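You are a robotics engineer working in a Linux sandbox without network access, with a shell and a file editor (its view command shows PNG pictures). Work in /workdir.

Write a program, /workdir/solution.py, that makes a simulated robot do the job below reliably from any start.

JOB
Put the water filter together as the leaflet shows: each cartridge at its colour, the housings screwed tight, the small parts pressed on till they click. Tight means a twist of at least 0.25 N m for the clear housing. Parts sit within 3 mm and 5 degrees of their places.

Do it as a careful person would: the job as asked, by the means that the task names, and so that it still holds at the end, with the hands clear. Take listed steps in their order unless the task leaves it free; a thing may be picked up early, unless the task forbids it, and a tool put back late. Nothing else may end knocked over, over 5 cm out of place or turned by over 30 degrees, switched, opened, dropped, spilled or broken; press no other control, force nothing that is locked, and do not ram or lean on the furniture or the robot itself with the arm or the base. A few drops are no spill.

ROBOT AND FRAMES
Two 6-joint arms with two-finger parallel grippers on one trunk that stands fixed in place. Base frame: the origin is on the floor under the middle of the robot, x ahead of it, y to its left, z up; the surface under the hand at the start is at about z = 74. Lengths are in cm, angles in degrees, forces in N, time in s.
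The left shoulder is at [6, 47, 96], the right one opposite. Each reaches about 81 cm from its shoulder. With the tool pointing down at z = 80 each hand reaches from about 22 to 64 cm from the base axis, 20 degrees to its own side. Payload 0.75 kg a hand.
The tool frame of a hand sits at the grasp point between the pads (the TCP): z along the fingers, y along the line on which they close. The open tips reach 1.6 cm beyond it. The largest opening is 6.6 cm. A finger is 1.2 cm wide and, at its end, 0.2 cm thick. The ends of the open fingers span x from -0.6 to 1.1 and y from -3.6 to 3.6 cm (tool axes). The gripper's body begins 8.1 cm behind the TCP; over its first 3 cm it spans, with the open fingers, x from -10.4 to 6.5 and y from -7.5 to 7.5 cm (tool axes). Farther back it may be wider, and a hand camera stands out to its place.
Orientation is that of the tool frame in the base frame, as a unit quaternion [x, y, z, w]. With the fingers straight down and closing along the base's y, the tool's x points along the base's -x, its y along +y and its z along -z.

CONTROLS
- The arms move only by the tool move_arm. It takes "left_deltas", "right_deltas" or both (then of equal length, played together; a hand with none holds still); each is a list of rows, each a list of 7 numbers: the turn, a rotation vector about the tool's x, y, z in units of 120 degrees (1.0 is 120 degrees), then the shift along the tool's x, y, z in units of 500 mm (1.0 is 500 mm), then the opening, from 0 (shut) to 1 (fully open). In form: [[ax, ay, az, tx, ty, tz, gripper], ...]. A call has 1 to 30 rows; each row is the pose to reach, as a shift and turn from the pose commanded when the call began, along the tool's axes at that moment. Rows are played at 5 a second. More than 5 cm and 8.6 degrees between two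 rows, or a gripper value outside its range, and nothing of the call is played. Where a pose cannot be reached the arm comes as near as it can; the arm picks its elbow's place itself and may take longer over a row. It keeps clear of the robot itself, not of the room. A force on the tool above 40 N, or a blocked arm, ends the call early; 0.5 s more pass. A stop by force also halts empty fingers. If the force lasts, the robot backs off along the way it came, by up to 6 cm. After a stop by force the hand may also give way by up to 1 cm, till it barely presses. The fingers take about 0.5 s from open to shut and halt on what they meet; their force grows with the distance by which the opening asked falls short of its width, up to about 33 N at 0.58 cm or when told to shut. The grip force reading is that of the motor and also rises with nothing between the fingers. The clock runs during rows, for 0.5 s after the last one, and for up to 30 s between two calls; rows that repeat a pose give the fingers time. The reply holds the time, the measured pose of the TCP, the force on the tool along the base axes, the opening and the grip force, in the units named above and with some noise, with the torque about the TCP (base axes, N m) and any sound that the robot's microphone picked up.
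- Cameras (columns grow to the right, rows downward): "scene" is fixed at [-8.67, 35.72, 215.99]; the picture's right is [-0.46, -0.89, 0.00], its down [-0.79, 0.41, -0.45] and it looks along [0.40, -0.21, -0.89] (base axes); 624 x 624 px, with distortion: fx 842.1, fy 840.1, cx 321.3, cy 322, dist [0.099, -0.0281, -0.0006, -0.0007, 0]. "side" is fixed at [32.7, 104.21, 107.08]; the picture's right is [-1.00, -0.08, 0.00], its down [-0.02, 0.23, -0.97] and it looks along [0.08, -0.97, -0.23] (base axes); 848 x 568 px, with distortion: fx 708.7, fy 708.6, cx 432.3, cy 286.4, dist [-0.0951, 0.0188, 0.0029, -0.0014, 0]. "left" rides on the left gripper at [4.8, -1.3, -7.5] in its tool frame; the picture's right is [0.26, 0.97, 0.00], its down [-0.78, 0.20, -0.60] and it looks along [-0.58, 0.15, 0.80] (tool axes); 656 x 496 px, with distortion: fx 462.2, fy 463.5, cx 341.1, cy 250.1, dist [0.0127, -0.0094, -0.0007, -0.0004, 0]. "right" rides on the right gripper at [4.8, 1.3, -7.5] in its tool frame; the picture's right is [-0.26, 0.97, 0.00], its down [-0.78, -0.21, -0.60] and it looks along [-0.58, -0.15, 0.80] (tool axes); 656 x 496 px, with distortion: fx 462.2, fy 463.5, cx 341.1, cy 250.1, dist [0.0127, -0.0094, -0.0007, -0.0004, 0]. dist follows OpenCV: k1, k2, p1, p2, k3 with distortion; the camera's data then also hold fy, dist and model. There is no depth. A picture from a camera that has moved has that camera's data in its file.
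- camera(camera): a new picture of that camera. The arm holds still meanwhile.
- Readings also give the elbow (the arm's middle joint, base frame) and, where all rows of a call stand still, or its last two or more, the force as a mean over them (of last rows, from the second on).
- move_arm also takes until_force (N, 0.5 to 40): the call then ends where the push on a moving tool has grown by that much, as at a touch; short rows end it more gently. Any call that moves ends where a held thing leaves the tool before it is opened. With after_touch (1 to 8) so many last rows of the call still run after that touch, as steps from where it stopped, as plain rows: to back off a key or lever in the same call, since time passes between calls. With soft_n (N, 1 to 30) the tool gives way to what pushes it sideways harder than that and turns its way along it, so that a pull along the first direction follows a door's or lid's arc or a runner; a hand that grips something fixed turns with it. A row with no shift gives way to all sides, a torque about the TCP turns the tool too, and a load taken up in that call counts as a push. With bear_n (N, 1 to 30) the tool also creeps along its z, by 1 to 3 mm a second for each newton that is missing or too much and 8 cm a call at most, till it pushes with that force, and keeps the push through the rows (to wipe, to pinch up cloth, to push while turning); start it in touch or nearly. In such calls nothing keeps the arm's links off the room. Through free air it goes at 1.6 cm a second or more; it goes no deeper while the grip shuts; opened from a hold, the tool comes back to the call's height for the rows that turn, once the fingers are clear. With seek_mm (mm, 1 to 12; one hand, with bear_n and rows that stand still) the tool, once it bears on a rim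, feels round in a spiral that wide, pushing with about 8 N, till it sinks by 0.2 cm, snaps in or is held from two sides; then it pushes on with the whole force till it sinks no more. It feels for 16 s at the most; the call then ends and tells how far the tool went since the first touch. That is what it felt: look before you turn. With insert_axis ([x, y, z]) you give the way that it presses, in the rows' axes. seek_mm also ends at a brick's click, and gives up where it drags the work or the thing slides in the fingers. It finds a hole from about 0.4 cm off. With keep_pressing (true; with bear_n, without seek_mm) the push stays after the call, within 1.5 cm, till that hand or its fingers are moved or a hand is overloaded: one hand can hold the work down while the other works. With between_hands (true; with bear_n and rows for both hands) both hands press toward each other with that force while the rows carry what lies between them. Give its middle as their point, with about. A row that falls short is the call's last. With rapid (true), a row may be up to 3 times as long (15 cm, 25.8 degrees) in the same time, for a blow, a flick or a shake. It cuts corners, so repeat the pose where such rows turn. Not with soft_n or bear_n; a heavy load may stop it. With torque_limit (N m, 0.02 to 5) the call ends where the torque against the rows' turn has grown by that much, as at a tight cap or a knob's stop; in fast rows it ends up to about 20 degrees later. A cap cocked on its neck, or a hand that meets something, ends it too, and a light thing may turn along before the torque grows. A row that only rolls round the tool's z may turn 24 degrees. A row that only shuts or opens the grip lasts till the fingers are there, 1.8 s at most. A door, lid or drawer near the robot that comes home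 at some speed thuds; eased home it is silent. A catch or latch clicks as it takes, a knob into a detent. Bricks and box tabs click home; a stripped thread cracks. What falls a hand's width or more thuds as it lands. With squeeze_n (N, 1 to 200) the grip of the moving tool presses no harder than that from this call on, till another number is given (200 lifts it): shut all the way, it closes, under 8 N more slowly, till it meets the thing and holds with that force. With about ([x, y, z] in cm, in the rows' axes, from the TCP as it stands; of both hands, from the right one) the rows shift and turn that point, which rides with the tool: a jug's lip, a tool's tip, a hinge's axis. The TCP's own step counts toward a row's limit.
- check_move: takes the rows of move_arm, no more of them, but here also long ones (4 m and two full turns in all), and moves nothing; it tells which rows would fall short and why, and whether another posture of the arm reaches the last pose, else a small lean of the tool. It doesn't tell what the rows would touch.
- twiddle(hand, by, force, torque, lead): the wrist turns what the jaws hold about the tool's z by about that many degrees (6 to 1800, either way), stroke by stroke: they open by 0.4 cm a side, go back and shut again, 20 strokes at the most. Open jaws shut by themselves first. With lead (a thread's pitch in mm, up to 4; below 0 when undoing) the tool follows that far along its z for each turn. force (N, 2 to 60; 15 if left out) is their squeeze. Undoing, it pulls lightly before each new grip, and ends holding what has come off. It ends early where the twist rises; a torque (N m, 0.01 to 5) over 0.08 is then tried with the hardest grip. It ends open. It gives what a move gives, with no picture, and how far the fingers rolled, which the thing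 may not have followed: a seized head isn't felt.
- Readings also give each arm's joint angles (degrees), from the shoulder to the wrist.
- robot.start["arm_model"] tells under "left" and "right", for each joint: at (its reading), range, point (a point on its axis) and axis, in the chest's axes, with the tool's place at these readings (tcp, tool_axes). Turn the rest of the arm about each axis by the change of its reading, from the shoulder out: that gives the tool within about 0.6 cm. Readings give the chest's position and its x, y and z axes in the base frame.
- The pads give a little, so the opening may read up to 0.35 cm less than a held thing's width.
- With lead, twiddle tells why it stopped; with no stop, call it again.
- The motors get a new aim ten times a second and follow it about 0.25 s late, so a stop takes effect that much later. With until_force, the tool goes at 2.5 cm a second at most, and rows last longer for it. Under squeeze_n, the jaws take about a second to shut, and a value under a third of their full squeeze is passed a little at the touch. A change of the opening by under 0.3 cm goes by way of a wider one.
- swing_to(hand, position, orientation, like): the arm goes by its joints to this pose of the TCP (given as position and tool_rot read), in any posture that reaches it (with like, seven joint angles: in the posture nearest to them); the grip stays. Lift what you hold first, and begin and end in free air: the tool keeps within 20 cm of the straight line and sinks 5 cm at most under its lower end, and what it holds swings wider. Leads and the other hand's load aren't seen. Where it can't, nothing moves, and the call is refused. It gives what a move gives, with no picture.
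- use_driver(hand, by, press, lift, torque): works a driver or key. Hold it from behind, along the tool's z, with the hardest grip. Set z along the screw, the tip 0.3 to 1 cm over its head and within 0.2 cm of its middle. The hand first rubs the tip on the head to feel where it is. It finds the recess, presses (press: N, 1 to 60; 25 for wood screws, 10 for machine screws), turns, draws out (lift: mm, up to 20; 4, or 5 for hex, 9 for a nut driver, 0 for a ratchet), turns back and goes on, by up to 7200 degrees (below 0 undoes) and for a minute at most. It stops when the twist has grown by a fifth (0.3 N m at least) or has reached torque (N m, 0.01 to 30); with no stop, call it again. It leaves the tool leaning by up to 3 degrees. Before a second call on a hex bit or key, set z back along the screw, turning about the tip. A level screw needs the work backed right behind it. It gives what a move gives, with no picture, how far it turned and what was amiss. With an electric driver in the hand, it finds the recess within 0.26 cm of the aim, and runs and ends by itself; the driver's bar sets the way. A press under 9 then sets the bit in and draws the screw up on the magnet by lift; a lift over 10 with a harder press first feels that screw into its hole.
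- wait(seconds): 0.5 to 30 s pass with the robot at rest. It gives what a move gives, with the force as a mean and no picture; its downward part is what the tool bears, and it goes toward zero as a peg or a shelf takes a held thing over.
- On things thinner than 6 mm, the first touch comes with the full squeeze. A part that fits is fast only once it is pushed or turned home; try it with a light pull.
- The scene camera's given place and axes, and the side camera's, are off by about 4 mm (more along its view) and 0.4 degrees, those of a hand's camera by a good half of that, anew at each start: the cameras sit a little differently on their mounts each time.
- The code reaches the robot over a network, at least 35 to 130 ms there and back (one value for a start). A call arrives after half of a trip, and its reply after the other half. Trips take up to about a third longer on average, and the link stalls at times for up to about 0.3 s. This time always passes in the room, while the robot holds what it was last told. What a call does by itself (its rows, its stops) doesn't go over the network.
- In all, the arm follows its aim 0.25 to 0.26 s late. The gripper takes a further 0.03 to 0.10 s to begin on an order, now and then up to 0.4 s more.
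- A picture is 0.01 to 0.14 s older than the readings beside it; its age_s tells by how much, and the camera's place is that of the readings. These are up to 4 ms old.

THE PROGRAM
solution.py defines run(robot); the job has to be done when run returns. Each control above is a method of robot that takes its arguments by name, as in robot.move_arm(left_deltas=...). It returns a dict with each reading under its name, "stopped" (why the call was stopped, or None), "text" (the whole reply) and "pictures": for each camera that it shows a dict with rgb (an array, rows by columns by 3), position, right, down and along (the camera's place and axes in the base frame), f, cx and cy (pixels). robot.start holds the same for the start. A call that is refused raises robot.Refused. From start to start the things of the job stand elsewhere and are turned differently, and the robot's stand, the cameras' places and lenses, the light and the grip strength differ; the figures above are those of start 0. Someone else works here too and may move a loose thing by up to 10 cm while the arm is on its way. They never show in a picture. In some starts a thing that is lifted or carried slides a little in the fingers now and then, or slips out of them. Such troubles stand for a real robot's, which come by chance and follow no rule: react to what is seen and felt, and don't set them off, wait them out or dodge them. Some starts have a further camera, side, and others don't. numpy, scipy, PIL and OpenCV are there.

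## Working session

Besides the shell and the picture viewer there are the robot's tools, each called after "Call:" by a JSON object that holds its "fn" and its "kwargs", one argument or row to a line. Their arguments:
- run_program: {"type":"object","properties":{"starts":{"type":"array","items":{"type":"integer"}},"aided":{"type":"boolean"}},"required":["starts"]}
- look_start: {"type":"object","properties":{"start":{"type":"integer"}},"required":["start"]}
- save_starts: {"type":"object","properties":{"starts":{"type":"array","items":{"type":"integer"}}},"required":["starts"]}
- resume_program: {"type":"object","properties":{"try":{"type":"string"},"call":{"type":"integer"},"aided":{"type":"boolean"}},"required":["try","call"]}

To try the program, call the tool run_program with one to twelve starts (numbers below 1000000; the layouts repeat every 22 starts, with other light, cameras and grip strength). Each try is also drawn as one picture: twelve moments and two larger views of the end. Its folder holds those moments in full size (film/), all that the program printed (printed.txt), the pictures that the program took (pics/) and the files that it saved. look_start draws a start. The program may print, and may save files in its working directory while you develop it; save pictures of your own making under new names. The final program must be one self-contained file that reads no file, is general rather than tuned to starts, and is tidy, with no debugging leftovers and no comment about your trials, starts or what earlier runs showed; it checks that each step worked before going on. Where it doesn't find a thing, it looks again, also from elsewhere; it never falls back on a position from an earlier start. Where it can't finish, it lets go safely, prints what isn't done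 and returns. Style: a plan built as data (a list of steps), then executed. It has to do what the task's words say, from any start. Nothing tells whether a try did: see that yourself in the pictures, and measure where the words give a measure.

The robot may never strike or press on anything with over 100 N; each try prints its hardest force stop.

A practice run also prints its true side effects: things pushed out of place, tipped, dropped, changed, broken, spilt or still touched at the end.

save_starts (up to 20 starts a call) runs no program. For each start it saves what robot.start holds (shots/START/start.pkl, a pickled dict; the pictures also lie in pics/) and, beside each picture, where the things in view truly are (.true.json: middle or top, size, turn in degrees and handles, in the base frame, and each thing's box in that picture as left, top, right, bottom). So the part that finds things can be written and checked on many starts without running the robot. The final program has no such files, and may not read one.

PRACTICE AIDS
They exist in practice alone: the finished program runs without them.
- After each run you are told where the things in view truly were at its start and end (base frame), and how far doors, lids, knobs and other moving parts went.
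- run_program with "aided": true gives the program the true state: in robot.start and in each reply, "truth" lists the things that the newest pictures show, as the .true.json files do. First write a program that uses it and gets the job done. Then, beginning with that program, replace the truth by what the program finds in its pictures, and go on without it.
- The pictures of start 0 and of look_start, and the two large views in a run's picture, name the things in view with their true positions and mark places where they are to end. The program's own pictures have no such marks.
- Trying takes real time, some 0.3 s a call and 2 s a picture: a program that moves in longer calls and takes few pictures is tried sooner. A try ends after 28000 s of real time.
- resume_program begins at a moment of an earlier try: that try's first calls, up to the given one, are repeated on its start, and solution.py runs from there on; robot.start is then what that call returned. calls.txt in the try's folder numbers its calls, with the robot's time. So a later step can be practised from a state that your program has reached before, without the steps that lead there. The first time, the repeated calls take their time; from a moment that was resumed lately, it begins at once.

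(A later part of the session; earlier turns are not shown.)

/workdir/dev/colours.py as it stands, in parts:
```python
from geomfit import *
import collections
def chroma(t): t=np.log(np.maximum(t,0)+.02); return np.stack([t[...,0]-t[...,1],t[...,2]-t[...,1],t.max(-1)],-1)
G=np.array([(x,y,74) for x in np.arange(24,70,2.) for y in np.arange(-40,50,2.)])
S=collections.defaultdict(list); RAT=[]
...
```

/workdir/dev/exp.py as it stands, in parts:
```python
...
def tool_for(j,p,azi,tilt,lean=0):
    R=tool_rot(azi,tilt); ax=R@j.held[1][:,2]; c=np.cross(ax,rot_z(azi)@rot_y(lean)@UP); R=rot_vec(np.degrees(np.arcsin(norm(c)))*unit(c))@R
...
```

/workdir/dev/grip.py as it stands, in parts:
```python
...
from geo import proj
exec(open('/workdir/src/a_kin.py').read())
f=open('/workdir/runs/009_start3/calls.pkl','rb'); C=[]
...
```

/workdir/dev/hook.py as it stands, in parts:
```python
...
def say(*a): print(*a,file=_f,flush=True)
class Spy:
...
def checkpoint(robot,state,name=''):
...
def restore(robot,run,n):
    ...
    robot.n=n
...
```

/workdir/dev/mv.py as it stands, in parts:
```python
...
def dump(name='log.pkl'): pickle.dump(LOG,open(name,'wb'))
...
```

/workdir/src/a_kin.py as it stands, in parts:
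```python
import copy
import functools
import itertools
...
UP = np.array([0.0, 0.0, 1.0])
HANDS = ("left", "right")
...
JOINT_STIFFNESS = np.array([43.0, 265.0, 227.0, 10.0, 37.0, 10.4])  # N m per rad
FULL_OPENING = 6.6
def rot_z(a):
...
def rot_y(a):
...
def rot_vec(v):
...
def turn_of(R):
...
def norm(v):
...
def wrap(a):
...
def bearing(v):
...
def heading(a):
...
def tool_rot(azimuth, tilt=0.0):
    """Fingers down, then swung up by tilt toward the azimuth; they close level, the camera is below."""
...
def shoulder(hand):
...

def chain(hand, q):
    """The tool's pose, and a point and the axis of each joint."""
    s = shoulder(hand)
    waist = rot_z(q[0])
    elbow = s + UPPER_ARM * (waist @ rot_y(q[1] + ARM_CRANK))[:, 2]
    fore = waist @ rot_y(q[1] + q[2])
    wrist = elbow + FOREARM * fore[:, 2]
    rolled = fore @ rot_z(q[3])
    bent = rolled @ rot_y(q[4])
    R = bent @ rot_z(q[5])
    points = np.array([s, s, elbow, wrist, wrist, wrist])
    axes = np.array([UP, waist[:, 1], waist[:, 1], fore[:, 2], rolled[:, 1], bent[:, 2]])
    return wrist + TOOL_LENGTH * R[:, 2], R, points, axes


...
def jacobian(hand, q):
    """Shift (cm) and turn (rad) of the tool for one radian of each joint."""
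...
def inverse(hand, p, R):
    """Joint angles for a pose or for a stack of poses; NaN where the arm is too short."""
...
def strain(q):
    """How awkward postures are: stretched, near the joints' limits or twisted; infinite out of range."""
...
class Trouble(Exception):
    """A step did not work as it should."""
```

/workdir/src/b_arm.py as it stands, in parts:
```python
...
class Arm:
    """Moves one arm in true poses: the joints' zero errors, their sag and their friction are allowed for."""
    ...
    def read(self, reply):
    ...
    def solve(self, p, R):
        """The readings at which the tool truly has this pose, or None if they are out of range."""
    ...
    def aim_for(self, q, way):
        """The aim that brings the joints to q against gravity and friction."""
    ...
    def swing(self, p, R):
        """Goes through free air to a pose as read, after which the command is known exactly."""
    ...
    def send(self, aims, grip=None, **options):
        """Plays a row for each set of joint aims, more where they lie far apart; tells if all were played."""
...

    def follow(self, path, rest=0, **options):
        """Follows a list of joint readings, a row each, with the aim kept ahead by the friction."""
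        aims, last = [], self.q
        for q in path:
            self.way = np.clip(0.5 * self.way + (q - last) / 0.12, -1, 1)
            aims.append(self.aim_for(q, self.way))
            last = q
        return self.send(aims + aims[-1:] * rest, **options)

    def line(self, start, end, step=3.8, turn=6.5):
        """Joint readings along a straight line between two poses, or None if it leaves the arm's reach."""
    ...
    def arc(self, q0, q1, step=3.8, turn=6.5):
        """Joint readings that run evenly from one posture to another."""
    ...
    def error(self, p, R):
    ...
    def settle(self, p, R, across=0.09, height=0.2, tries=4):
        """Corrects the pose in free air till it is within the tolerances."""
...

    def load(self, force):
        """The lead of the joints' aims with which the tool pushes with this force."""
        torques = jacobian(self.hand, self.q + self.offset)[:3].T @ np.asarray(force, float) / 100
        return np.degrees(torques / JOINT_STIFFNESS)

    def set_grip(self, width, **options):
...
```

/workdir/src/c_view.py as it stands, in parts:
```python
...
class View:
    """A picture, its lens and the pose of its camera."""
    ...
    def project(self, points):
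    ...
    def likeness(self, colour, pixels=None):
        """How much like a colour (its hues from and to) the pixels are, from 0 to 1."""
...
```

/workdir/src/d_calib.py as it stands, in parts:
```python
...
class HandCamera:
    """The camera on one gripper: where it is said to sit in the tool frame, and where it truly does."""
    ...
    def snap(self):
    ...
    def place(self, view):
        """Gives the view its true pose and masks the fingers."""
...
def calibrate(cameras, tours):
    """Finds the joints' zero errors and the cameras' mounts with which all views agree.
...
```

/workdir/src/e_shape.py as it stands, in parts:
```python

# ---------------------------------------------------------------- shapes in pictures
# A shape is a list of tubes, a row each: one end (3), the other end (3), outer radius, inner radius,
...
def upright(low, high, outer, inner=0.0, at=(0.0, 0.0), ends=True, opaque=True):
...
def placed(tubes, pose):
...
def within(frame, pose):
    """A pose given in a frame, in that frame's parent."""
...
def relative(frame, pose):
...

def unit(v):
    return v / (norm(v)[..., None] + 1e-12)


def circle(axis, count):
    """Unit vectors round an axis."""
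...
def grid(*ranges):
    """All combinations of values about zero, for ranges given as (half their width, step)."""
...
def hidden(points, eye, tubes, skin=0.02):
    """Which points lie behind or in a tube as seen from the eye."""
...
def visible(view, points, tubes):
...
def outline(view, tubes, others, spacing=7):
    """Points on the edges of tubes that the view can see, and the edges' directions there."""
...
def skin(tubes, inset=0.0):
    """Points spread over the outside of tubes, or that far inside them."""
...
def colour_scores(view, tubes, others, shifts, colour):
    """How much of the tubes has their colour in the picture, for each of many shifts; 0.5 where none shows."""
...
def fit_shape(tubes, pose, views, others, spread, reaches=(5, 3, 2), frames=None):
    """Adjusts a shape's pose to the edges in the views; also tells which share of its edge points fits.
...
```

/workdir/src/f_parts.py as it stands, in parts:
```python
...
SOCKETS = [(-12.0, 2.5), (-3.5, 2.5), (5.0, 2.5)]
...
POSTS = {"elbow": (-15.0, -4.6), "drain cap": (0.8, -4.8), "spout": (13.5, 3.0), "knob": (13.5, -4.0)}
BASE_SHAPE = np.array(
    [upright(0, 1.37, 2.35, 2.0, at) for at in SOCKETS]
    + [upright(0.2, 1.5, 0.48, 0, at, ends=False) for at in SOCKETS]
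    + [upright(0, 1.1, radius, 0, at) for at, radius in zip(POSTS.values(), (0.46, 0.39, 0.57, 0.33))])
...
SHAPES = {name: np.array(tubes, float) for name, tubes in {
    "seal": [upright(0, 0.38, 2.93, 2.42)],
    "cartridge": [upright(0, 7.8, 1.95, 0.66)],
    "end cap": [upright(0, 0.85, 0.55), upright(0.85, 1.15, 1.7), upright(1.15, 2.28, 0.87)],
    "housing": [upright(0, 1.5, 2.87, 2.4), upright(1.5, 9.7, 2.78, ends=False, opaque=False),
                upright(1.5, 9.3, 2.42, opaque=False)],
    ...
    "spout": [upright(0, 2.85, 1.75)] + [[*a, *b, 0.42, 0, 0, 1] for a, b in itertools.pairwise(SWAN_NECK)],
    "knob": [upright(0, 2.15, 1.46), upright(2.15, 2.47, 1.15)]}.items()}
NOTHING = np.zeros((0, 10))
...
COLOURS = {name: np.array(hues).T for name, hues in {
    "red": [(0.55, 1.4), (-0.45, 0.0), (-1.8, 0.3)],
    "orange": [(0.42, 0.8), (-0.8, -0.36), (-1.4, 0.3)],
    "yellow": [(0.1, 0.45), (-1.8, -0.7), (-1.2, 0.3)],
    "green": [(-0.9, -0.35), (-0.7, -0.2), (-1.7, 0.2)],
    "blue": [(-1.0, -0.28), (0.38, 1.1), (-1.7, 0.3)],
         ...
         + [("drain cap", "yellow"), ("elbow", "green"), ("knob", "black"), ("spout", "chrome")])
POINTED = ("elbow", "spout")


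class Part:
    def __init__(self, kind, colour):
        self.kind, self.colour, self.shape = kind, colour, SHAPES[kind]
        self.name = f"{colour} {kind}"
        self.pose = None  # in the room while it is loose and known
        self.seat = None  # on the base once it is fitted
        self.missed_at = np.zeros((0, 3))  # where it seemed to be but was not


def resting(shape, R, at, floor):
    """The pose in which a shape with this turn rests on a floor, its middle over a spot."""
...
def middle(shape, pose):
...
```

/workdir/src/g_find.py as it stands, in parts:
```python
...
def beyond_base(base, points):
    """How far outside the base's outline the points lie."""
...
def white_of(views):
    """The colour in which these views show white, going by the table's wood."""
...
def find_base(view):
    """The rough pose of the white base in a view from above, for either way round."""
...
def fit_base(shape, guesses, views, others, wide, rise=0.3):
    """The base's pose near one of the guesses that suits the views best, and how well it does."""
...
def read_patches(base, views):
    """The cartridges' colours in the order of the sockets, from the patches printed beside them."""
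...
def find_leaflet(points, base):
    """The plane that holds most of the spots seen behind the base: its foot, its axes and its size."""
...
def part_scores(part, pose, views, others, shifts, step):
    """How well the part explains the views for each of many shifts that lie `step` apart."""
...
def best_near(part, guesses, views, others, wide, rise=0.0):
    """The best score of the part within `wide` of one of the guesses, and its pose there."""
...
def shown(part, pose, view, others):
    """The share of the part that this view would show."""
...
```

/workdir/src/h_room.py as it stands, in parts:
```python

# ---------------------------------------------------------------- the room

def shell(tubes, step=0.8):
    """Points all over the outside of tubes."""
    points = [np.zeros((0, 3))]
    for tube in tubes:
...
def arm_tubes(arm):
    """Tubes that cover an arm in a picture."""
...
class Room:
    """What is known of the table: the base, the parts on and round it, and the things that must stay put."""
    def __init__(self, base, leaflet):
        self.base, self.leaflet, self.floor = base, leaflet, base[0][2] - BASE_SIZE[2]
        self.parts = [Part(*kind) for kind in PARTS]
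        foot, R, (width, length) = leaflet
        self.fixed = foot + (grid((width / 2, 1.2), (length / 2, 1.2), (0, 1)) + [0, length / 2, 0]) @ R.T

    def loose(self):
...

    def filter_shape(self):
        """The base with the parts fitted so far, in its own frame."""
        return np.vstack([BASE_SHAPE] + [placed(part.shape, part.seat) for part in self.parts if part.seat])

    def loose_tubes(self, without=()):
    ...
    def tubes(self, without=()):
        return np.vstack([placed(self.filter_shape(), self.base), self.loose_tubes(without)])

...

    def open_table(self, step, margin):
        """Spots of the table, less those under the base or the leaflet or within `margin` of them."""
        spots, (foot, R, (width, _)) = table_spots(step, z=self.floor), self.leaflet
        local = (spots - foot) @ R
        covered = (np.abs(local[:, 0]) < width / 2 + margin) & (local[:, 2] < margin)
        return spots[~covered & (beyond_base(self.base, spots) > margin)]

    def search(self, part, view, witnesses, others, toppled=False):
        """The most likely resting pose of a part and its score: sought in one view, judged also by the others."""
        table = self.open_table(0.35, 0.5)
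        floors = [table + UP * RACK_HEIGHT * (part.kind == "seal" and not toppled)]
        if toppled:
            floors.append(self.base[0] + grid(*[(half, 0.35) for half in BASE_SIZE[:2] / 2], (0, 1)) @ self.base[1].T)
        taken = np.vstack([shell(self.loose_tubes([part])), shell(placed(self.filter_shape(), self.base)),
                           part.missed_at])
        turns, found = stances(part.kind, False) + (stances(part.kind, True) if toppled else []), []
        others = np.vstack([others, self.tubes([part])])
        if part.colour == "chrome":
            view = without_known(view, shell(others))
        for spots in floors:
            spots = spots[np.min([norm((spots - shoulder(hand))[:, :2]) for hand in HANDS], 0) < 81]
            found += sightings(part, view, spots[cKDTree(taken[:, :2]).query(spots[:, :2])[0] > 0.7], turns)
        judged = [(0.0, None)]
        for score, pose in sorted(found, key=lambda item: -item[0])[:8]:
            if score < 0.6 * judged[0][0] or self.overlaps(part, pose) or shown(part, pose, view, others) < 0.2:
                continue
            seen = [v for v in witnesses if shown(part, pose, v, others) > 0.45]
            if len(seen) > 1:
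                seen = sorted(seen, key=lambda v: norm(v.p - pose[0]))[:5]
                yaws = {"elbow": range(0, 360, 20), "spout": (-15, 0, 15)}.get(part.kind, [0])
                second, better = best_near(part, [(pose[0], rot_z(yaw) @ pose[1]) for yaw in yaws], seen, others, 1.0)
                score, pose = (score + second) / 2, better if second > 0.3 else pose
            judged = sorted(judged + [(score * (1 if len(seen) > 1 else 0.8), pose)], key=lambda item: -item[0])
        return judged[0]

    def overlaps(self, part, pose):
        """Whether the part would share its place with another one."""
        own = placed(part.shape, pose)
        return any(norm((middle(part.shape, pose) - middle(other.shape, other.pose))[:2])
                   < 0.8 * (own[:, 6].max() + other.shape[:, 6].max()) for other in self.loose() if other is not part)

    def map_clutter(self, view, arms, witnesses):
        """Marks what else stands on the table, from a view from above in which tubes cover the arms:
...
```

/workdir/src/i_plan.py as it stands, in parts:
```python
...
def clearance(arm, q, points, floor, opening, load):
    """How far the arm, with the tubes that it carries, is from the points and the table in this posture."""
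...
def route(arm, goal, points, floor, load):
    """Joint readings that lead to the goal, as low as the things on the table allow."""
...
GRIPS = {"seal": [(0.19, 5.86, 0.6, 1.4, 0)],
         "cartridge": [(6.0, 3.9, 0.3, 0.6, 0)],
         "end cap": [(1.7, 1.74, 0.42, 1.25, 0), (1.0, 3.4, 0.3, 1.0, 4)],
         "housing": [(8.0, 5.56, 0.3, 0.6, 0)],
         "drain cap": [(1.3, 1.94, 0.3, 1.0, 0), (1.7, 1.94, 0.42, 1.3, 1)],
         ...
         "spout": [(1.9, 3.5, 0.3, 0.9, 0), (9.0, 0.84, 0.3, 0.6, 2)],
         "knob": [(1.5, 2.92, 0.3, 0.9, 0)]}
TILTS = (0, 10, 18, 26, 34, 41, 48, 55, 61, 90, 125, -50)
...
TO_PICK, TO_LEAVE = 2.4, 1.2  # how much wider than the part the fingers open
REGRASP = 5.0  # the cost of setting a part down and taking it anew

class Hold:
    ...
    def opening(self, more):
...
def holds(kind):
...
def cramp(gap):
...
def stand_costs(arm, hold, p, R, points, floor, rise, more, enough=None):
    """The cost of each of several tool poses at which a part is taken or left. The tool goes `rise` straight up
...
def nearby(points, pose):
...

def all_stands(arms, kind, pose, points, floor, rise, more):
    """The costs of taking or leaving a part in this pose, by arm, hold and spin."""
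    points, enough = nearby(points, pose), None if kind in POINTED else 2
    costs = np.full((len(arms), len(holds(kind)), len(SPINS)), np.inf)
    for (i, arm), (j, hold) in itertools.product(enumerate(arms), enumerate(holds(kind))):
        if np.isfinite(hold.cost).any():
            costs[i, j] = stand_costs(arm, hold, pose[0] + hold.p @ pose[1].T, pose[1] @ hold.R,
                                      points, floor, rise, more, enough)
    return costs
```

View /workdir/pics/l1.png

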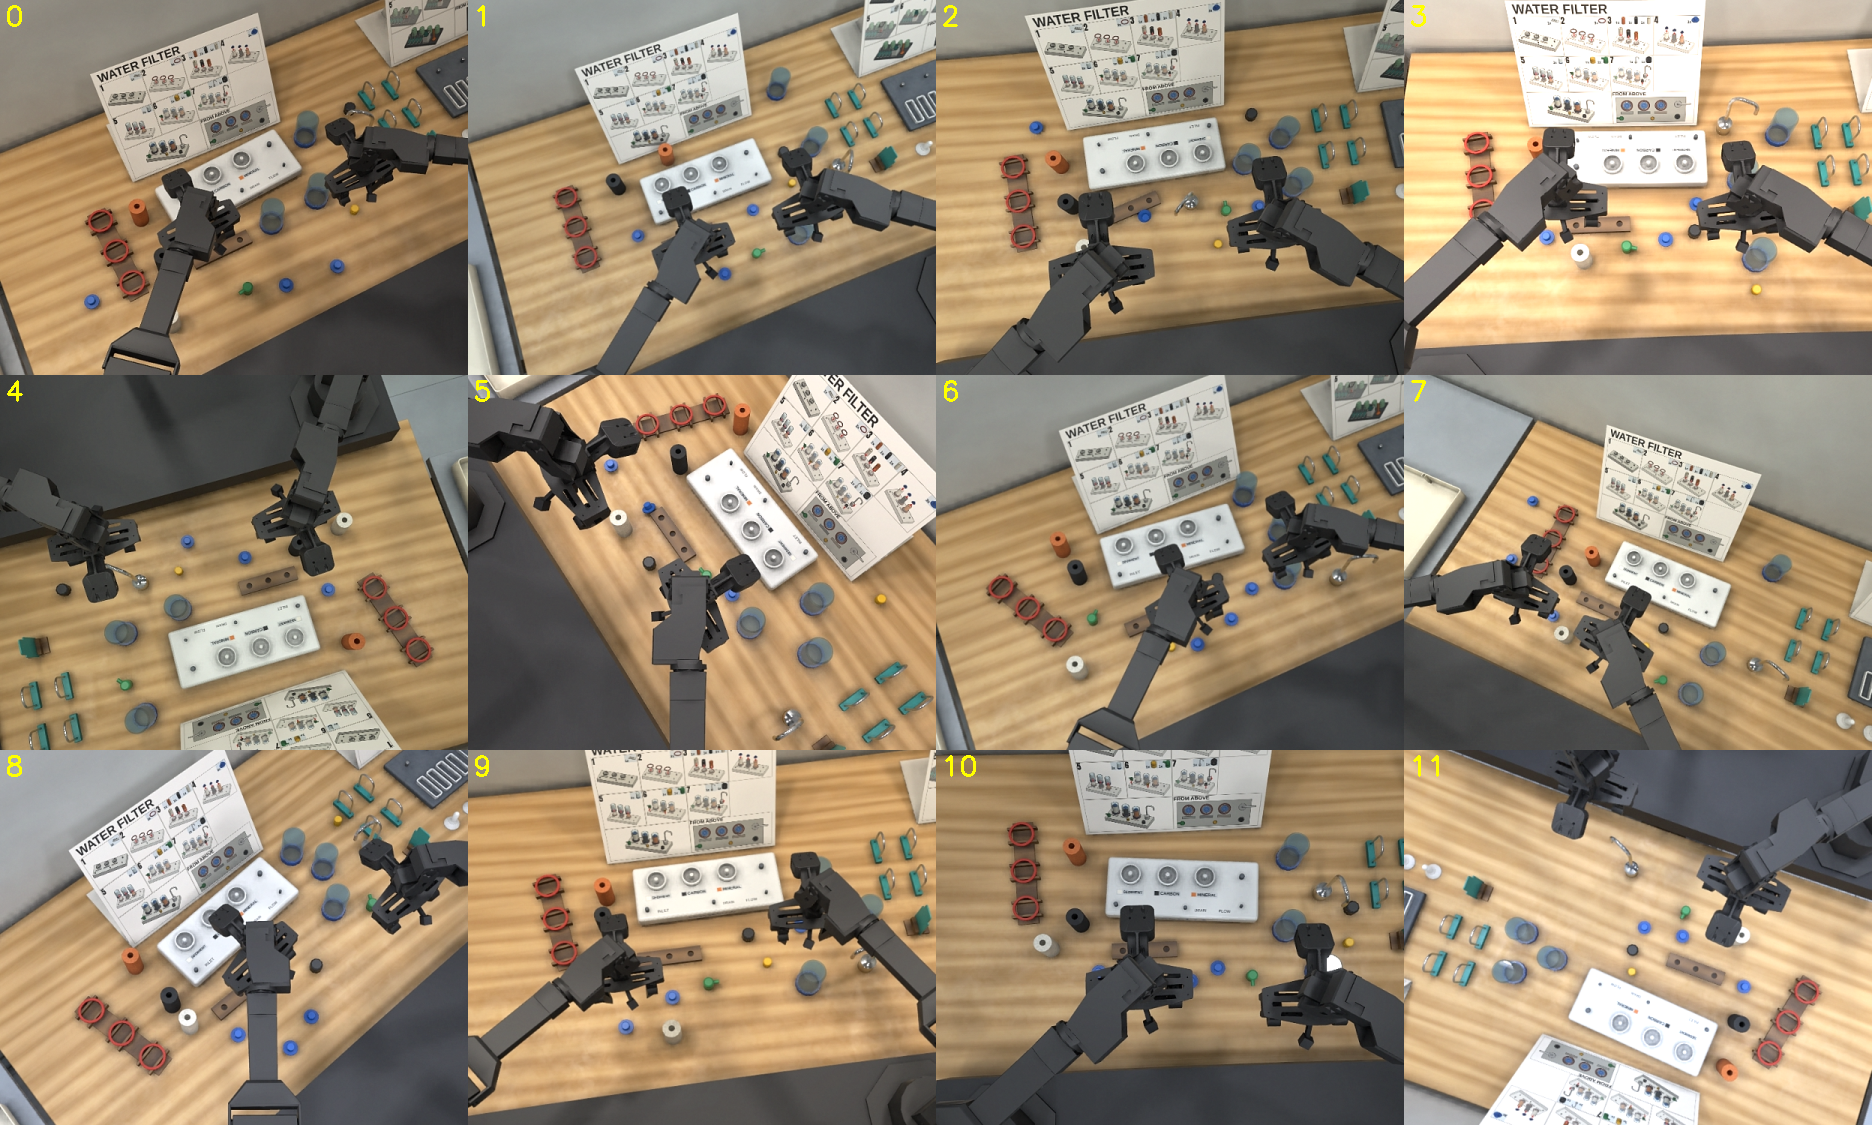

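View /workdir/pics/l2.png

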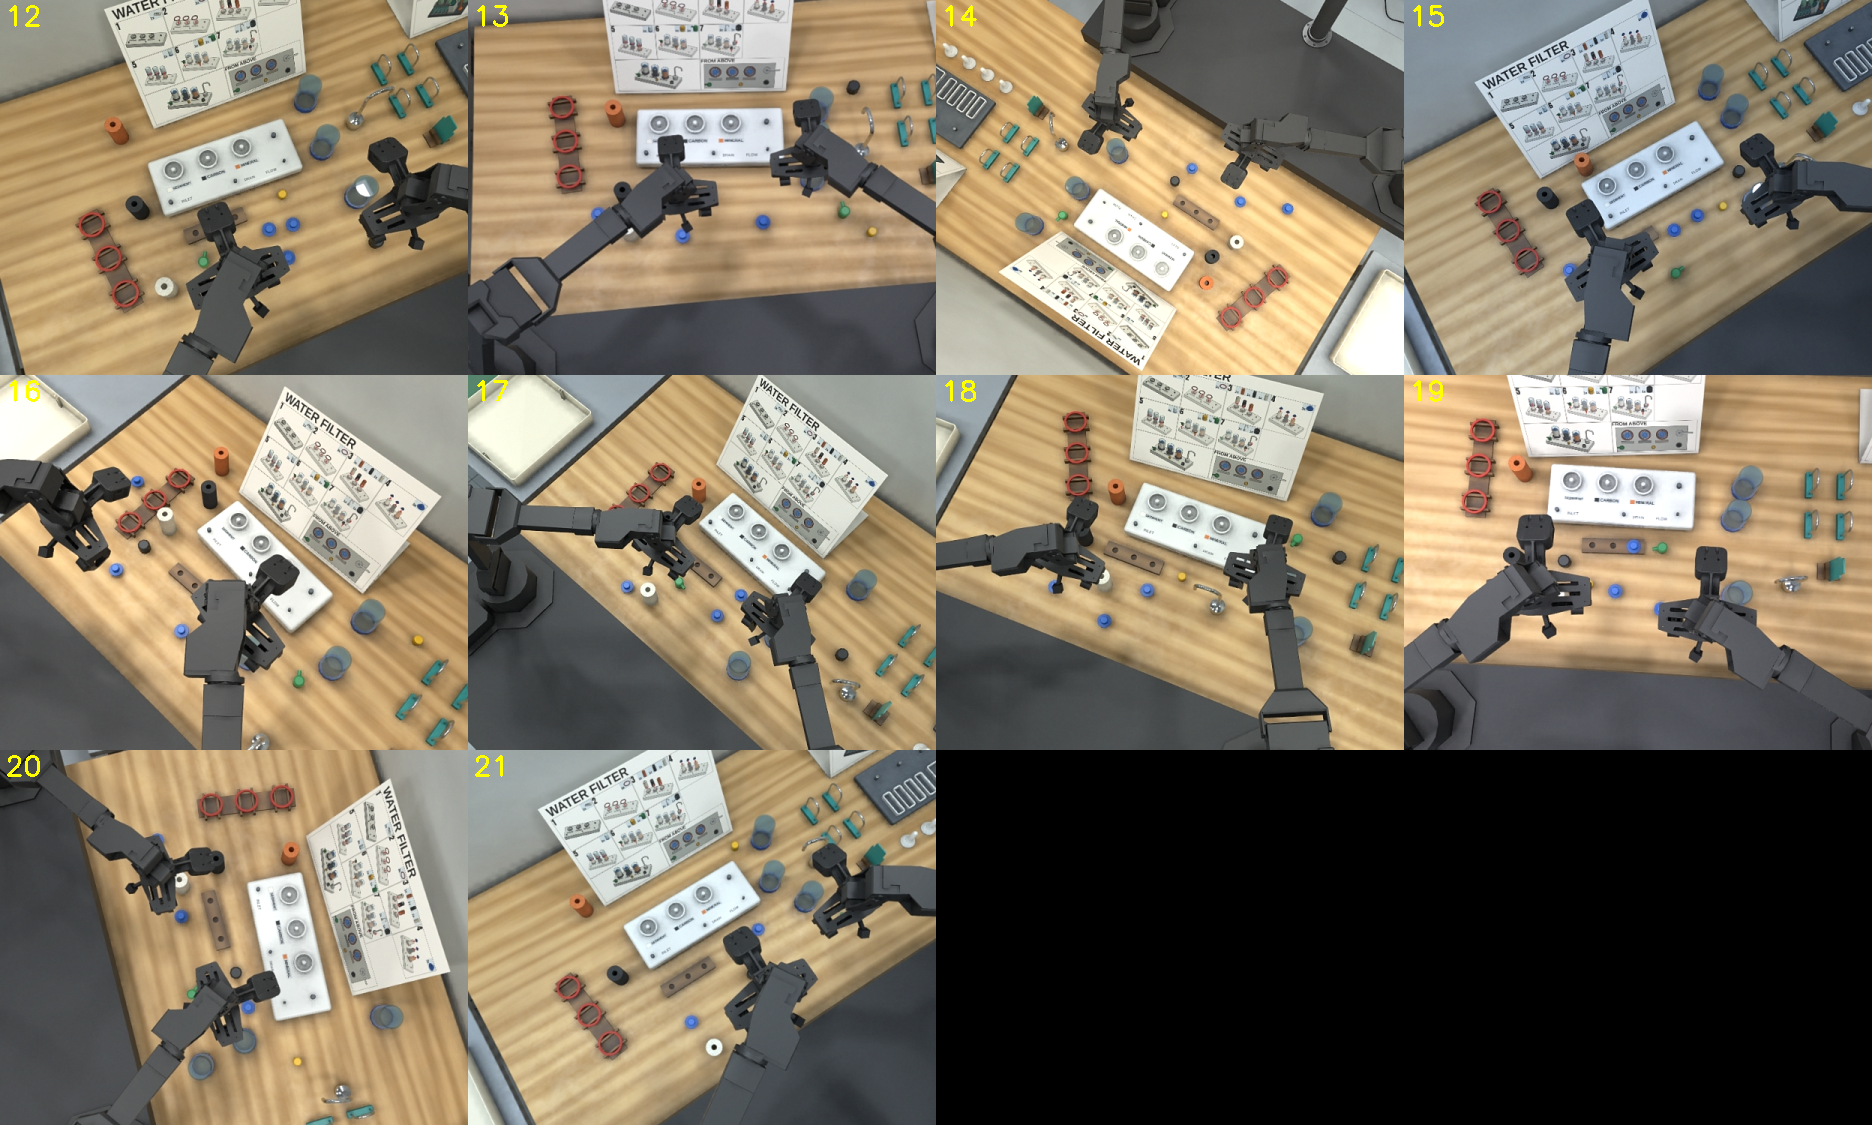

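```bash
cd /workdir; python - <<'E'
import re
def sub(f,a,b,n=1):
    s=open(f).read(); assert a in s,(f,a); open(f,'w').write(s.replace(a,b,n))
sub('src/a_kin.py','import copy\n','import collections\nimport copy\n')
# arm: pushes
sub('src/b_arm.py','''    def follow(self, path, rest=0, **options):
        """Follows a list of joint readings, a row each, with the aim kept ahead by the friction."""
        aims, last = [], self.q
        for q in path:
            self.way = np.clip(0.5 * self.way + (q - last) / 0.12, -1, 1)
            aims.append(self.aim_for(q, self.way))
''','''    def follow(self, path, rest=0, push=(0, 0, 0), **options):
        """Follows a list of joint readings, a row each, with the aim kept ahead by the friction and the push."""
        aims, last = [], self.q
        for q in path:
            self.way = np.clip(0.5 * self.way + (q - last) / 0.12, -1, 1)
            aims.append(self.aim_for(q, self.way) + self.lead(q, push))
''')
sub('src/b_arm.py','''    def load(self, force):
        """The lead of the joints' aims with which the tool pushes with this force."""
        torques = jacobian(self.hand, self.q + self.offset)[:3].T @ np.asarray(force, float) / 100
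        return np.degrees(torques / JOINT_STIFFNESS)
''','''    def lead(self, q, force):
        """The lead of the joints' aims with which the tool pushes with this force."""
        torques = jacobian(self.hand, q + self.offset)[:3].T @ np.asarray(force, float) / 100
        return np.degrees(torques / JOINT_STIFFNESS)

    def press(self, q, force):
        """Presses down with a force, with the joints aimed at q."""
        self.way = np.sign(self.lead(q, -UP)) * [0, 1, 1, 0, 1, 0]
        return self.send([self.aim_for(q, self.way) + self.lead(q, -force * share * UP) for share in (0.7, 1, 1, 1)])

    def relax(self):
        self.way = np.zeros(6)
        self.send([self.aim_for(self.q, self.way)])
''')
sub('src/e_shape.py','''def unit(v):''','''def tool_for(pose, held):
    """The pose of the tool that gives a held part this pose."""
    R = pose[1] @ held[1].T
    return pose[0] - R @ held[0], R


def unit(v):''')
sub('src/f_parts.py','''    "knob": [upright(0, 2.15, 1.46), upright(2.15, 2.47, 1.15)]}''','''    "knob": [upright(0, 2.15, 1.46), upright(2.15, 2.47, 1.15)],
    "socket": [upright(0, 1.37, 2.35, 2.0)]}''')
sub('src/f_parts.py','''POINTED = ("elbow", "spout")
''','''POINTED = ("elbow", "spout")

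# For each kind the heights over the base at which it ends, at which it is let go, and of the lip it must clear.
Seat = collections.namedtuple("Seat", "end leave lip")
SEATS = {"seal": Seat(0.0, 0.22, 1.37), "cartridge": Seat(0.0, 0.0, 1.5), "end cap": Seat(6.95, 6.95, 7.8),
         "housing": Seat(0.4, 1.4, 9.25), **dict.fromkeys(POSTS, Seat(0.0, 0.0, 1.1))}
THREAD_PITCH = 0.33
Step = collections.namedtuple("Step", "kind colour at yaw")
''')
sub('src/f_parts.py','''        self.seat = None  # on the base once it is fitted
''','''        self.seat = self.step = None  # its pose on the base and its step of the plan, once it is fitted
''')
sub('src/i_plan.py','''"housing": [(8.0, 5.56, 0.3, 0.6, 0)],''','''"housing": [(8.0, 5.56, 0.3, 0.6, 0), (9.0, 5.56, 0.3, 0.9, 1)],''')
sub('src/i_plan.py','''         "knob": [(1.5, 2.92, 0.3, 0.9, 0)]}''','''         "knob": [(1.5, 2.92, 0.3, 0.9, 0)],
         "socket": [(0.6, 4.7, 0.42, 1.25, 0)]}''')
sub('src/i_plan.py','''REGRASP = 5.0''','''LIFT = 3.5  # how far a part goes straight up from the table
REGRASP = 5.0''')
sub('src/i_plan.py','''def all_stands(arms, kind, pose, points, floor, rise, more):
    """The costs of taking or leaving a part in this pose, by arm, hold and spin."""
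    points, enough = nearby(points, pose), None if kind in POINTED else 2
''','''def all_stands(arms, kind, pose, points, floor, rise, more, every=False):
    """The costs of taking or leaving a part in this pose, by arm, hold and spin."""
    points, enough = nearby(points, pose), None if every or kind in POINTED else 2
''')
sub('src/h_room.py','''        self.fixed = foot + (grid((width / 2, 1.2), (length / 2, 1.2), (0, 1)) + [0, length / 2, 0]) @ R.T
''','''        sheet = foot + (grid((width / 2, 1.2), (length / 2, 1.2), (0, 1)) + [0, length / 2, 0]) @ R.T
        self.fixed = np.vstack([sheet, PLATFORM])
''')
sub('src/h_room.py','''# ---------------------------------------------------------------- the room
''','''# ---------------------------------------------------------------- the room

PLATFORM = [9, 0, 83] + grid((8, 2), (58, 2), (0, 1))  # the top of what the arms stand on

''')
sub('src/h_room.py','''    def open_table(self''','''    def seat(self, step):
        """The pose on the base in which the part of a step is let go; an end cap goes by its cartridge."""
        under = [part.seat for part in self.parts
                 if step.kind == "end cap" and part.kind == "cartridge" and part.seat and part.step.at == step.at]
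        foot = under[0] if under else (np.r_[step.at, 0], np.eye(3))
        return foot[0] + SEATS[step.kind].leave * foot[1][:, 2], rot_z(step.yaw)

    def open_table(self''')
sub('src/h_room.py','''            spots = spots[np.min([norm((spots - shoulder(hand))[:, :2]) for hand in HANDS], 0) < 81]
''','''            spots = spots[(reach_to(spots) < 81) & (spots[:, 0] > 23 - 3 * toppled) & (spots[:, 1] < 58 + 8 * toppled)]
''')
sub('src/h_room.py','''better if second > 0.3 else pose
            judged = sorted(judged + [(score * (1 if len(seen) > 1 else 0.8), pose)]''','''better if second > 0.2 else pose
            judged = sorted(judged + [(score * (0.65 if witnesses and len(seen) < 2 else 1), pose)]''')
sub('src/a_kin.py','''def chain(hand, q):''','''def reach_to(points):
    """How far out from the nearer shoulder the points lie."""
    return np.min([norm((points - shoulder(hand))[..., :2]) for hand in HANDS], 0)


def chain(hand, q):''')
E
cat > src/j_ways.py <<'E'


# ---------------------------------------------------------------- choosing ways

REST_AREAS = [(30, 5), (37, -5), (30, 24), (30, -24), (44, 46), (44, -30)]
REACH_LIMITS = [(at, 70.5) for at in SOCKETS] + [(at, 73.5) for at in POSTS.values()]


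def rest_spots(room):
    """A free spot of the table in each of the areas where parts may be put down."""
    spots = room.open_table(1.5, 4.0)
    gap = cKDTree(room.points()[:, :2]).query(spots[:, :2])[0]
    free = (spots[:, 0] > 26) & (np.abs(spots[:, 1]) < 52) & (gap > 4.5)
    worth = [np.where(free, np.minimum(gap, 10) - 0.3 * norm(spots[:, :2] - area), -np.inf) for area in REST_AREAS]
    return spots[np.unique(np.argmax(worth, 1))]


def round_about(points, kind, pose):
    """The points, less those on which a part in this pose sits."""
    return points[norm((points - pose[0])[:, :2]) > SHAPES[kind][:, 6].max() + 0.6]


def rise_from(kind):
    """How far a part goes straight up from its seat till it is clear."""
    return SEATS[kind].lip - SEATS[kind].leave + 1.5


def seat_stands(arms, room, step, points):
    pose = within(room.base, room.seat(step))
    return all_stands(arms, step.kind, pose, round_about(points, step.kind, pose), room.floor,
                      rise_from(step.kind), TO_LEAVE)


class Journey:
    """The cheapest way of a loose part to the seat of a step: straight there, or by way of rests on the table,
    where it changes hands, hold or direction. Without a step it goes to a rest that is out of the way."""

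    def __init__(self, arms, room, part, step=None, ignored=()):
        self.room, self.part, self.step = room, part, step
        kind, points = part.kind, room.points([part, *ignored])
        stands = functools.partial(all_stands, arms, kind, floor=room.floor, more=TO_PICK)
        self.rests, at_rest = [], []
        for spot in rest_spots(room):
            costs = stands((spot, np.eye(3)), points, rise=LIFT)
            for k in range(len(SPINS) if kind in POINTED else 1):
                self.rests.append((spot, rot_z(SPINS[k])))
                at_rest.append(np.roll(costs, -k, -1))
            for yaw in range(0, 360, 45) if part.pose[1][2, 2] < 0.9 else ():
                self.rests.append(resting(part.shape, rot_z(yaw) @ part.pose[1], spot, room.floor))
                at_rest.append(stands(self.rests[-1], points, rise=LIFT))
        at_rest, own = np.array(at_rest), np.array([hold.cost for hold in holds(kind)])
        straight = onward = self.any_spin(seat_stands(arms, room, step, points) if step else at_rest[0] + np.inf)
        for _ in range(4):
            self.values = REGRASP + (at_rest + own + onward).min((1, 2, 3)) if step else self.in_the_way()
            onward = np.minimum(straight, self.any_spin((at_rest + self.values[:, None, None, None]).min(0)))
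        self.rise = LIFT
        if beyond_base(room.base, part.pose[0]) < 0 and part.pose[1][2, 2] > 0.9:
            points, self.rise = round_about(points, kind, part.pose), rise_from(kind)
        costs = stands(part.pose, points, rise=self.rise) + own + onward
        i, j, self.spin = best = np.unravel_index(costs.argmin(), costs.shape)
        self.arm, self.hold, self.cost = arms[i], holds(kind)[j], costs[best]
        self.straight = straight[best] == onward[best]

    def any_spin(self, costs):
        """The costs with the spin left free where the part is round."""
        return costs if self.part.kind in POINTED else np.broadcast_to(costs.min(-1, keepdims=True), costs.shape)

    def in_the_way(self):
        spots = np.array([pose[0] for pose in self.rests])
        return (np.maximum(25 - beyond_base(self.room.base, spots), 0) / 3
                + np.maximum(18 - norm(spots - self.part.pose[0]), 0))

    def grasp(self, back=0.0):
        """The tool's pose in which it takes the part, or that far back along its fingers."""
        p, R = within(self.part.pose, (self.hold.p[self.spin], self.hold.R[self.spin]))
        return p - back * R[:, 2], R

    def next_stop(self, held, to_seat):
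        """The pose to which the part goes from the hand, as it truly lies there, and whether that is its seat."""
        kind, points, best = self.part.kind, self.room.points(), (np.inf,)
        free = cKDTree(points[:, :2]).query([pose[0][:2] for pose in self.rests])[0] > 3.5
        stops = [(np.minimum(value, 30), pose, False) for value, pose, ok in zip(self.values, self.rests, free) if ok]
        if to_seat and self.step:
            stops.append((0, within(self.room.base, self.room.seat(self.step)), True))
        for value, pose, final in sorted(stops, key=lambda stop: stop[0]):
            if value >= best[0]:
                break
            poses = [(pose[0], pose[1] @ rot_z(spin)) for spin in ([0] if kind in POINTED else SPINS)]
            p, R = map(np.array, zip(*[tool_for(turned, held) for turned in poses]))
            costs = value + stand_costs(self.arm, self.hold, p, R, round_about(nearby(points, pose), kind, pose),
                                        self.room.floor, rise_from(kind) if final else LIFT, TO_LEAVE, 6)
            best = min(best, (costs.min(), poses[costs.argmin()], final), key=lambda stop: stop[0])
        if best[0] == np.inf:
            raise Trouble(f"there is no place for the {self.part.name}")
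        note('next stop', best[0], best[1][0], best[2])
        return best[1:]


def choose_journey(arms, room, parts, step):
    """The cheapest journey of one of the parts to the seat, or of another part that is in its way."""
    best = min((Journey(arms, room, part, step) for part in parts), key=lambda journey: journey.cost)
    if best.cost > 14:
        ends = np.array([best.part.pose[0], within(room.base, room.seat(step))[0]])
        near = sorted((part for part in room.loose() if part is not best.part),
                      key=lambda part: norm((ends - part.pose[0])[:, :2]).min() - part.shape[:, 5].max())[:4]
        if Journey(arms, room, best.part, step, near).cost < best.cost - 1.5 * REGRASP:
            for k, other in enumerate(near):
                if Journey(arms, room, best.part, step, near[:k + 1]).cost < best.cost - 1.5 * REGRASP:
                    return Journey(arms, room, other)
    return best


def viewpoints(arm, mount, marks, room, others, count):
    """One or two postures from which the hand's camera sees the marks well, from different sides."""
    azimuth, tilt, far = np.array(list(itertools.product(SPINS, (0, 12, 24, 36), (17, 22, 28, 36)))).T
    R = np.array([tool_rot(*angles) for angles in zip(azimuth, tilt)])
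    along = R @ mount[1][:, 2]
    eyes = marks.mean(0) - far[:, None] * along
    q = inverse(arm.hand, eyes - R @ mount[0], R) - arm.offset
    cost = strain(q) + far / 8 + tilt / 30 + np.abs(q[:, 5]) / 90
    usable, points = np.argsort(cost)[:min(np.isfinite(cost).sum(), 160)], room.points()
    points = points[norm(points - marks.mean(0)) < 45]
    for k in usable:
        high = points[points[:, 2] > eyes[k, 2] - 14]
        cost[k] += cramp(clearance(arm, q[k], high, room.floor, FULL_OPENING, NOTHING) - 1.5)
        cost[k] += 8 * hidden(marks, eyes[k], others).mean()
    if not np.isfinite(cost[usable]).any():
        raise Trouble("there is no place to look from")
    apart = np.degrees(np.arccos(np.clip(along[usable] @ along[usable].T, -1, 1)))
    pairs = cost[usable] + cost[usable, None] + (count - 1) * np.maximum(38 - apart, 0) / 6
    chosen = usable[list(np.unravel_index(pairs.argmin(), pairs.shape))]
    return sorted(q[chosen], key=lambda posture: np.abs(posture - arm.q).sum())[:count]


def turning_range(arms, room, pose, points):
    """The arm and the hold that turn a housing best, and the directions of the tool between which they do."""
    costs = all_stands(arms, "housing", pose, round_about(points, "housing", pose), room.floor, 0, TO_PICK, True)
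    best = (np.inf,)
    for (i, arm), (j, hold) in itertools.product(enumerate(arms), enumerate(holds("housing"))):
        q = inverse(arm.hand, pose[0] + hold.p, hold.R)
        smooth = np.abs(np.roll(q, -1, 0) - q).max(1) < 28
        for first, count in itertools.product(np.flatnonzero(np.isfinite(costs[i, j])), range(2, 10)):
            spins = (first + np.arange(count + 1)) % len(SPINS)
            if smooth[spins[:-1]].all():
                best = min(best, (costs[i, j, spins].max() + hold.cost[first] / 2 + 24 / count,
                                  arm, hold, SPINS[first] + 10 * count, SPINS[first]), key=lambda way: way[0])
    if best[0] == np.inf:
        raise Trouble("no hand can turn the housing")
    note('turning range', best[0], best[1].hand, best[2].height, best[2].tilt, best[3:])
    return best[1:]


def too_far(base):
    """By how much each seat lies beyond the arms' easy reach."""
    return np.array([max(reach_to(base[0] + base[1] @ [*at, 0]) - limit, 0) for at, limit in REACH_LIMITS])


def dragged(base, at, shift):
    """The base's pose once a point of it is drawn a little way over the table."""
    lever = base[1] @ [*at, 0]
    turn = np.cross(lever, shift)[2] / (13 ** 2 + lever @ lever)
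    return base[0] + shift - turn * np.cross(UP, lever), rot_z(np.degrees(turn)) @ base[1]


def choose_pull(arms, room):
    """The pull on a socket toward a shoulder that brings the seats nearest: the arm, the tool's pose, the shift
    and the base's poses on the way. None if no pull helps."""
    best, points = (norm(too_far(room.base)) - 0.3, None), room.points(room.loose())
    low = room.fixed[room.fixed[:, 2] < room.base[0][2]]
    own = np.array([hold.cost for hold in holds("socket")])
    for arm, at in itertools.product(arms, SOCKETS):
        pose = room.base[0] + room.base[1] @ [*at, 0], np.eye(3)
        way = unit((shoulder(arm.hand) - pose[0]) * [1, 1, 0])
        aslant = np.abs(np.abs(wrap(SPINS - bearing(-way))) - 30) / 15
        costs = aslant + own + all_stands([arm], "socket", pose, round_about(points, "socket", pose), room.floor,
                                          0, TO_PICK, True)[0]
        j, spin = np.unravel_index(costs.argmin(), costs.shape)
        tool, poses = within(pose, (holds("socket")[j].p[spin], holds("socket")[j].R[spin])), [room.base]
        for length in np.arange(0.5, 5.1, 0.5):
            poses = poses + [dragged(poses[-1], at, 0.5 * way)]
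            if beyond_base(poses[-1], low).min() < min(0.7, beyond_base(room.base, low).min()):
                break
            best = min(best, (norm(too_far(poses[-1])) + 0.08 * length + 0.05 * costs.min(),
                              (arm, tool, length * way, poses)), key=lambda pull: pull[0])
    return best[1]
E
cat > src/k_work.py <<'E'


# ---------------------------------------------------------------- moving and looking

# The views from which an arm first sees the table: how far out, how far aside, how high and how much rolled.
TOUR = ((34, 0, 98, 0), (38, -25, 110, 15), (50, -20, 96, -20), (54, -10, 101, 5), (56, 8, 96, 25),
        (50, 22, 108, -25), (40, 25, 96, 0), (48, 4, 116, 30), (48, 0, 95, -35))


def parked(hand):
    azimuth = -84 if hand == "left" else 84
    return shoulder(hand) + 27 * heading(azimuth) + 5 * UP, tool_rot(azimuth)


class Lookout:
    """Moves the arms clear of things, one at a time, and keeps the picture of the room up to date."""

    def __init__(self, robot):
        self.robot, self.room = robot, None
        self.arms = [Arm(robot, hand) for hand in HANDS]
        self.cameras = {arm: HandCamera(arm) for arm in self.arms}
        self.arm = self.arms[0]  # the one that may be out over the table
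        self.measured_by = None  # the arm whose camera last measured the base
        self.part = self.held = None  # the part in the hand, and its pose in the tool frame
        self.scene_shift, self.scene_white = np.zeros(3), None
        self.doubted = []

    def reach(self, pose):
        q = self.arm.solve(*pose)
        if q is None:
            raise Trouble("a pose is out of reach")
        return q

    def follow(self, path):
        if not self.arm.follow(path, rest=1):
            raise Trouble("the arm was stopped")

    def travel(self, q):
        if np.abs(q - self.arm.q).max() > 1:
            load = placed(self.part.shape, self.held) if self.part else NOTHING
            self.follow(route(self.arm, q, self.room.points(), self.room.floor, load))

    def glide(self, pose, step=1.5):
        path = self.arm.line(self.arm.pose, pose, step)
        if path is None:
            raise Trouble("a pose is out of reach")
        self.follow(path)

    def park(self):
        self.travel(self.reach(parked(self.arm.hand)))

    def use(self, arm):
        if arm is not self.arm:
            self.park()
            self.arm = arm

    def look(self):
        return self.cameras[self.arm].look()

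    def scene(self):
        view = View(self.robot.camera(camera="scene")["pictures"]["scene"])
        view.p, view.white = view.p + self.scene_shift, self.scene_white or white_of([view])
        return view

    def covers(self):
        """Tubes over the arms and what they hold."""
        load = placed(placed(self.part.shape, self.held), self.arm.pose) if self.part else NOTHING
        return np.vstack([load] + [arm_tubes(arm) for arm in self.arms])

    def tour(self, arm, centre):
        """Pictures of the table from high above it, from many sides; the arm ends parked."""
        side, views = 1 if arm.hand == "left" else -1, []
        sight = arm.pose[1].T @ self.cameras[arm].snap().R[:, 2]
        for out, aside, z, roll in TOUR:
            p = shoulder(arm.hand) + out * heading(bearing(centre - shoulder(arm.hand)) + side * aside)
            p[2] = z
            d = centre - p
            tilt = np.clip(54 + np.degrees(np.arctan2(d[2], norm(d[:2]) + 7)), 0, 50)
            q = arm.solve(p, tool_rot(bearing(d) - 9 * side, tilt) @ rot_vec(side * roll * sight))
            if q is not None:
                arm.follow(arm.arc(arm.q, q), rest=1)
                views.append(self.cameras[arm].snap())
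        arm.follow(arm.arc(arm.q, arm.solve(*parked(arm.hand))))
        return views

    def survey(self):
        """Calibrates the arms and finds all things; gives the cartridges' colours in the order of the sockets."""
        for arm in self.arms:
            arm.swing(*parked(arm.hand))
        scene = self.scene()
        self.scene_white = tuple(scene.white)
        guess = fit_base(BASE_SHAPE, find_base(scene), [scene], NOTHING, 1.8, 0.01)[0]
        tours = [self.tour(arm, guess[0] + [6, 0, -2]) for arm in self.arms]
        spots, miss = calibrate(list(self.cameras.values()), tours)
        for camera, tour in zip(self.cameras.values(), tours):
            camera.white = white_of(tour)
            for view in tour:
                view.white = camera.white
        views, scene = tours[0][::2] + tours[1][::2], self.scene()
        guess = fit_base(BASE_SHAPE, find_base(scene), [scene], NOTHING, 1.8, 0.01)[0]
        base, share = fit_base(BASE_SHAPE, [guess], views, NOTHING, 1.8, 0.5)
        note('survey', miss, share, base[0], bearing(base[1][:, 0]), [arm.offset for arm in self.arms])
        if miss > 1 or share < 0.4:
            raise Trouble("the base is not found")
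        self.scene_shift = self.scene_shift + base[0] - guess[0]
        scene.p = scene.p + base[0] - guess[0]
        self.room = Room(base, find_leaflet(spots, base))
        self.find_parts(scene, views, [False])
        self.room.map_clutter(scene, self.covers(), views)
        return read_patches(base, views)

    def missing(self):
        return [part for part in self.room.parts if part.pose is None and not part.seat and part is not self.part]

    def find_parts(self, view, witnesses, ways):
        """Seeks the parts whose places are not known: standing, or also toppled."""
        for part in self.missing():
            score, pose = max((self.room.search(part, view, witnesses, self.covers(), toppled) for toppled in ways),
                              key=lambda found: found[0])
            note('found', part.name, score, pose and (pose[0], pose[1][:, 2], bearing(pose[1][:, 0])))
            if score > 0.16:
                self.room.put(part, pose)

    def look_again(self):
        """Parks, and seeks the base if it has been moved and the parts whose places are not known."""
        self.park()
        scene, room = self.scene(), self.room
        if room.base_has_moved(scene, self.covers()):
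            others = np.vstack([self.covers(), room.loose_tubes()])
            guess = min(find_base(scene), key=lambda pose: norm(turn_of(pose[1] @ room.base[1].T)))
            guesses = [(np.r_[guess[0][:2], room.base[0][2]], guess[1]), room.base]
            room.base = fit_base(room.filter_shape(), guesses, [scene], others, 1.8, 0.01)[0]
            self.measured_by = None
        for part in room.gone(scene, self.covers()):
            part.pose = None
        self.find_parts(scene, [], [False, True])

    def look_round(self):
        """Seeks the missing parts with the hands' cameras."""
        for part in self.missing():
            part.missed_at = np.zeros((0, 3))
        for arm in self.arms:
            if self.missing():
                self.use(arm)
                self.park()
                views = self.tour(arm, self.room.base[0] * [0.8, 1, 1])
                for view in views:
                    self.cameras[arm].place(view)
                for view in views:
                    self.find_parts(view, [other for other in views if other is not view], [False, True])

    def watch(self):
        """Checks from above that nothing has been moved."""
        scene = self.scene()
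        moved = self.room.gone(scene, self.covers()) + ["base"] * self.room.base_has_moved(scene, self.covers())
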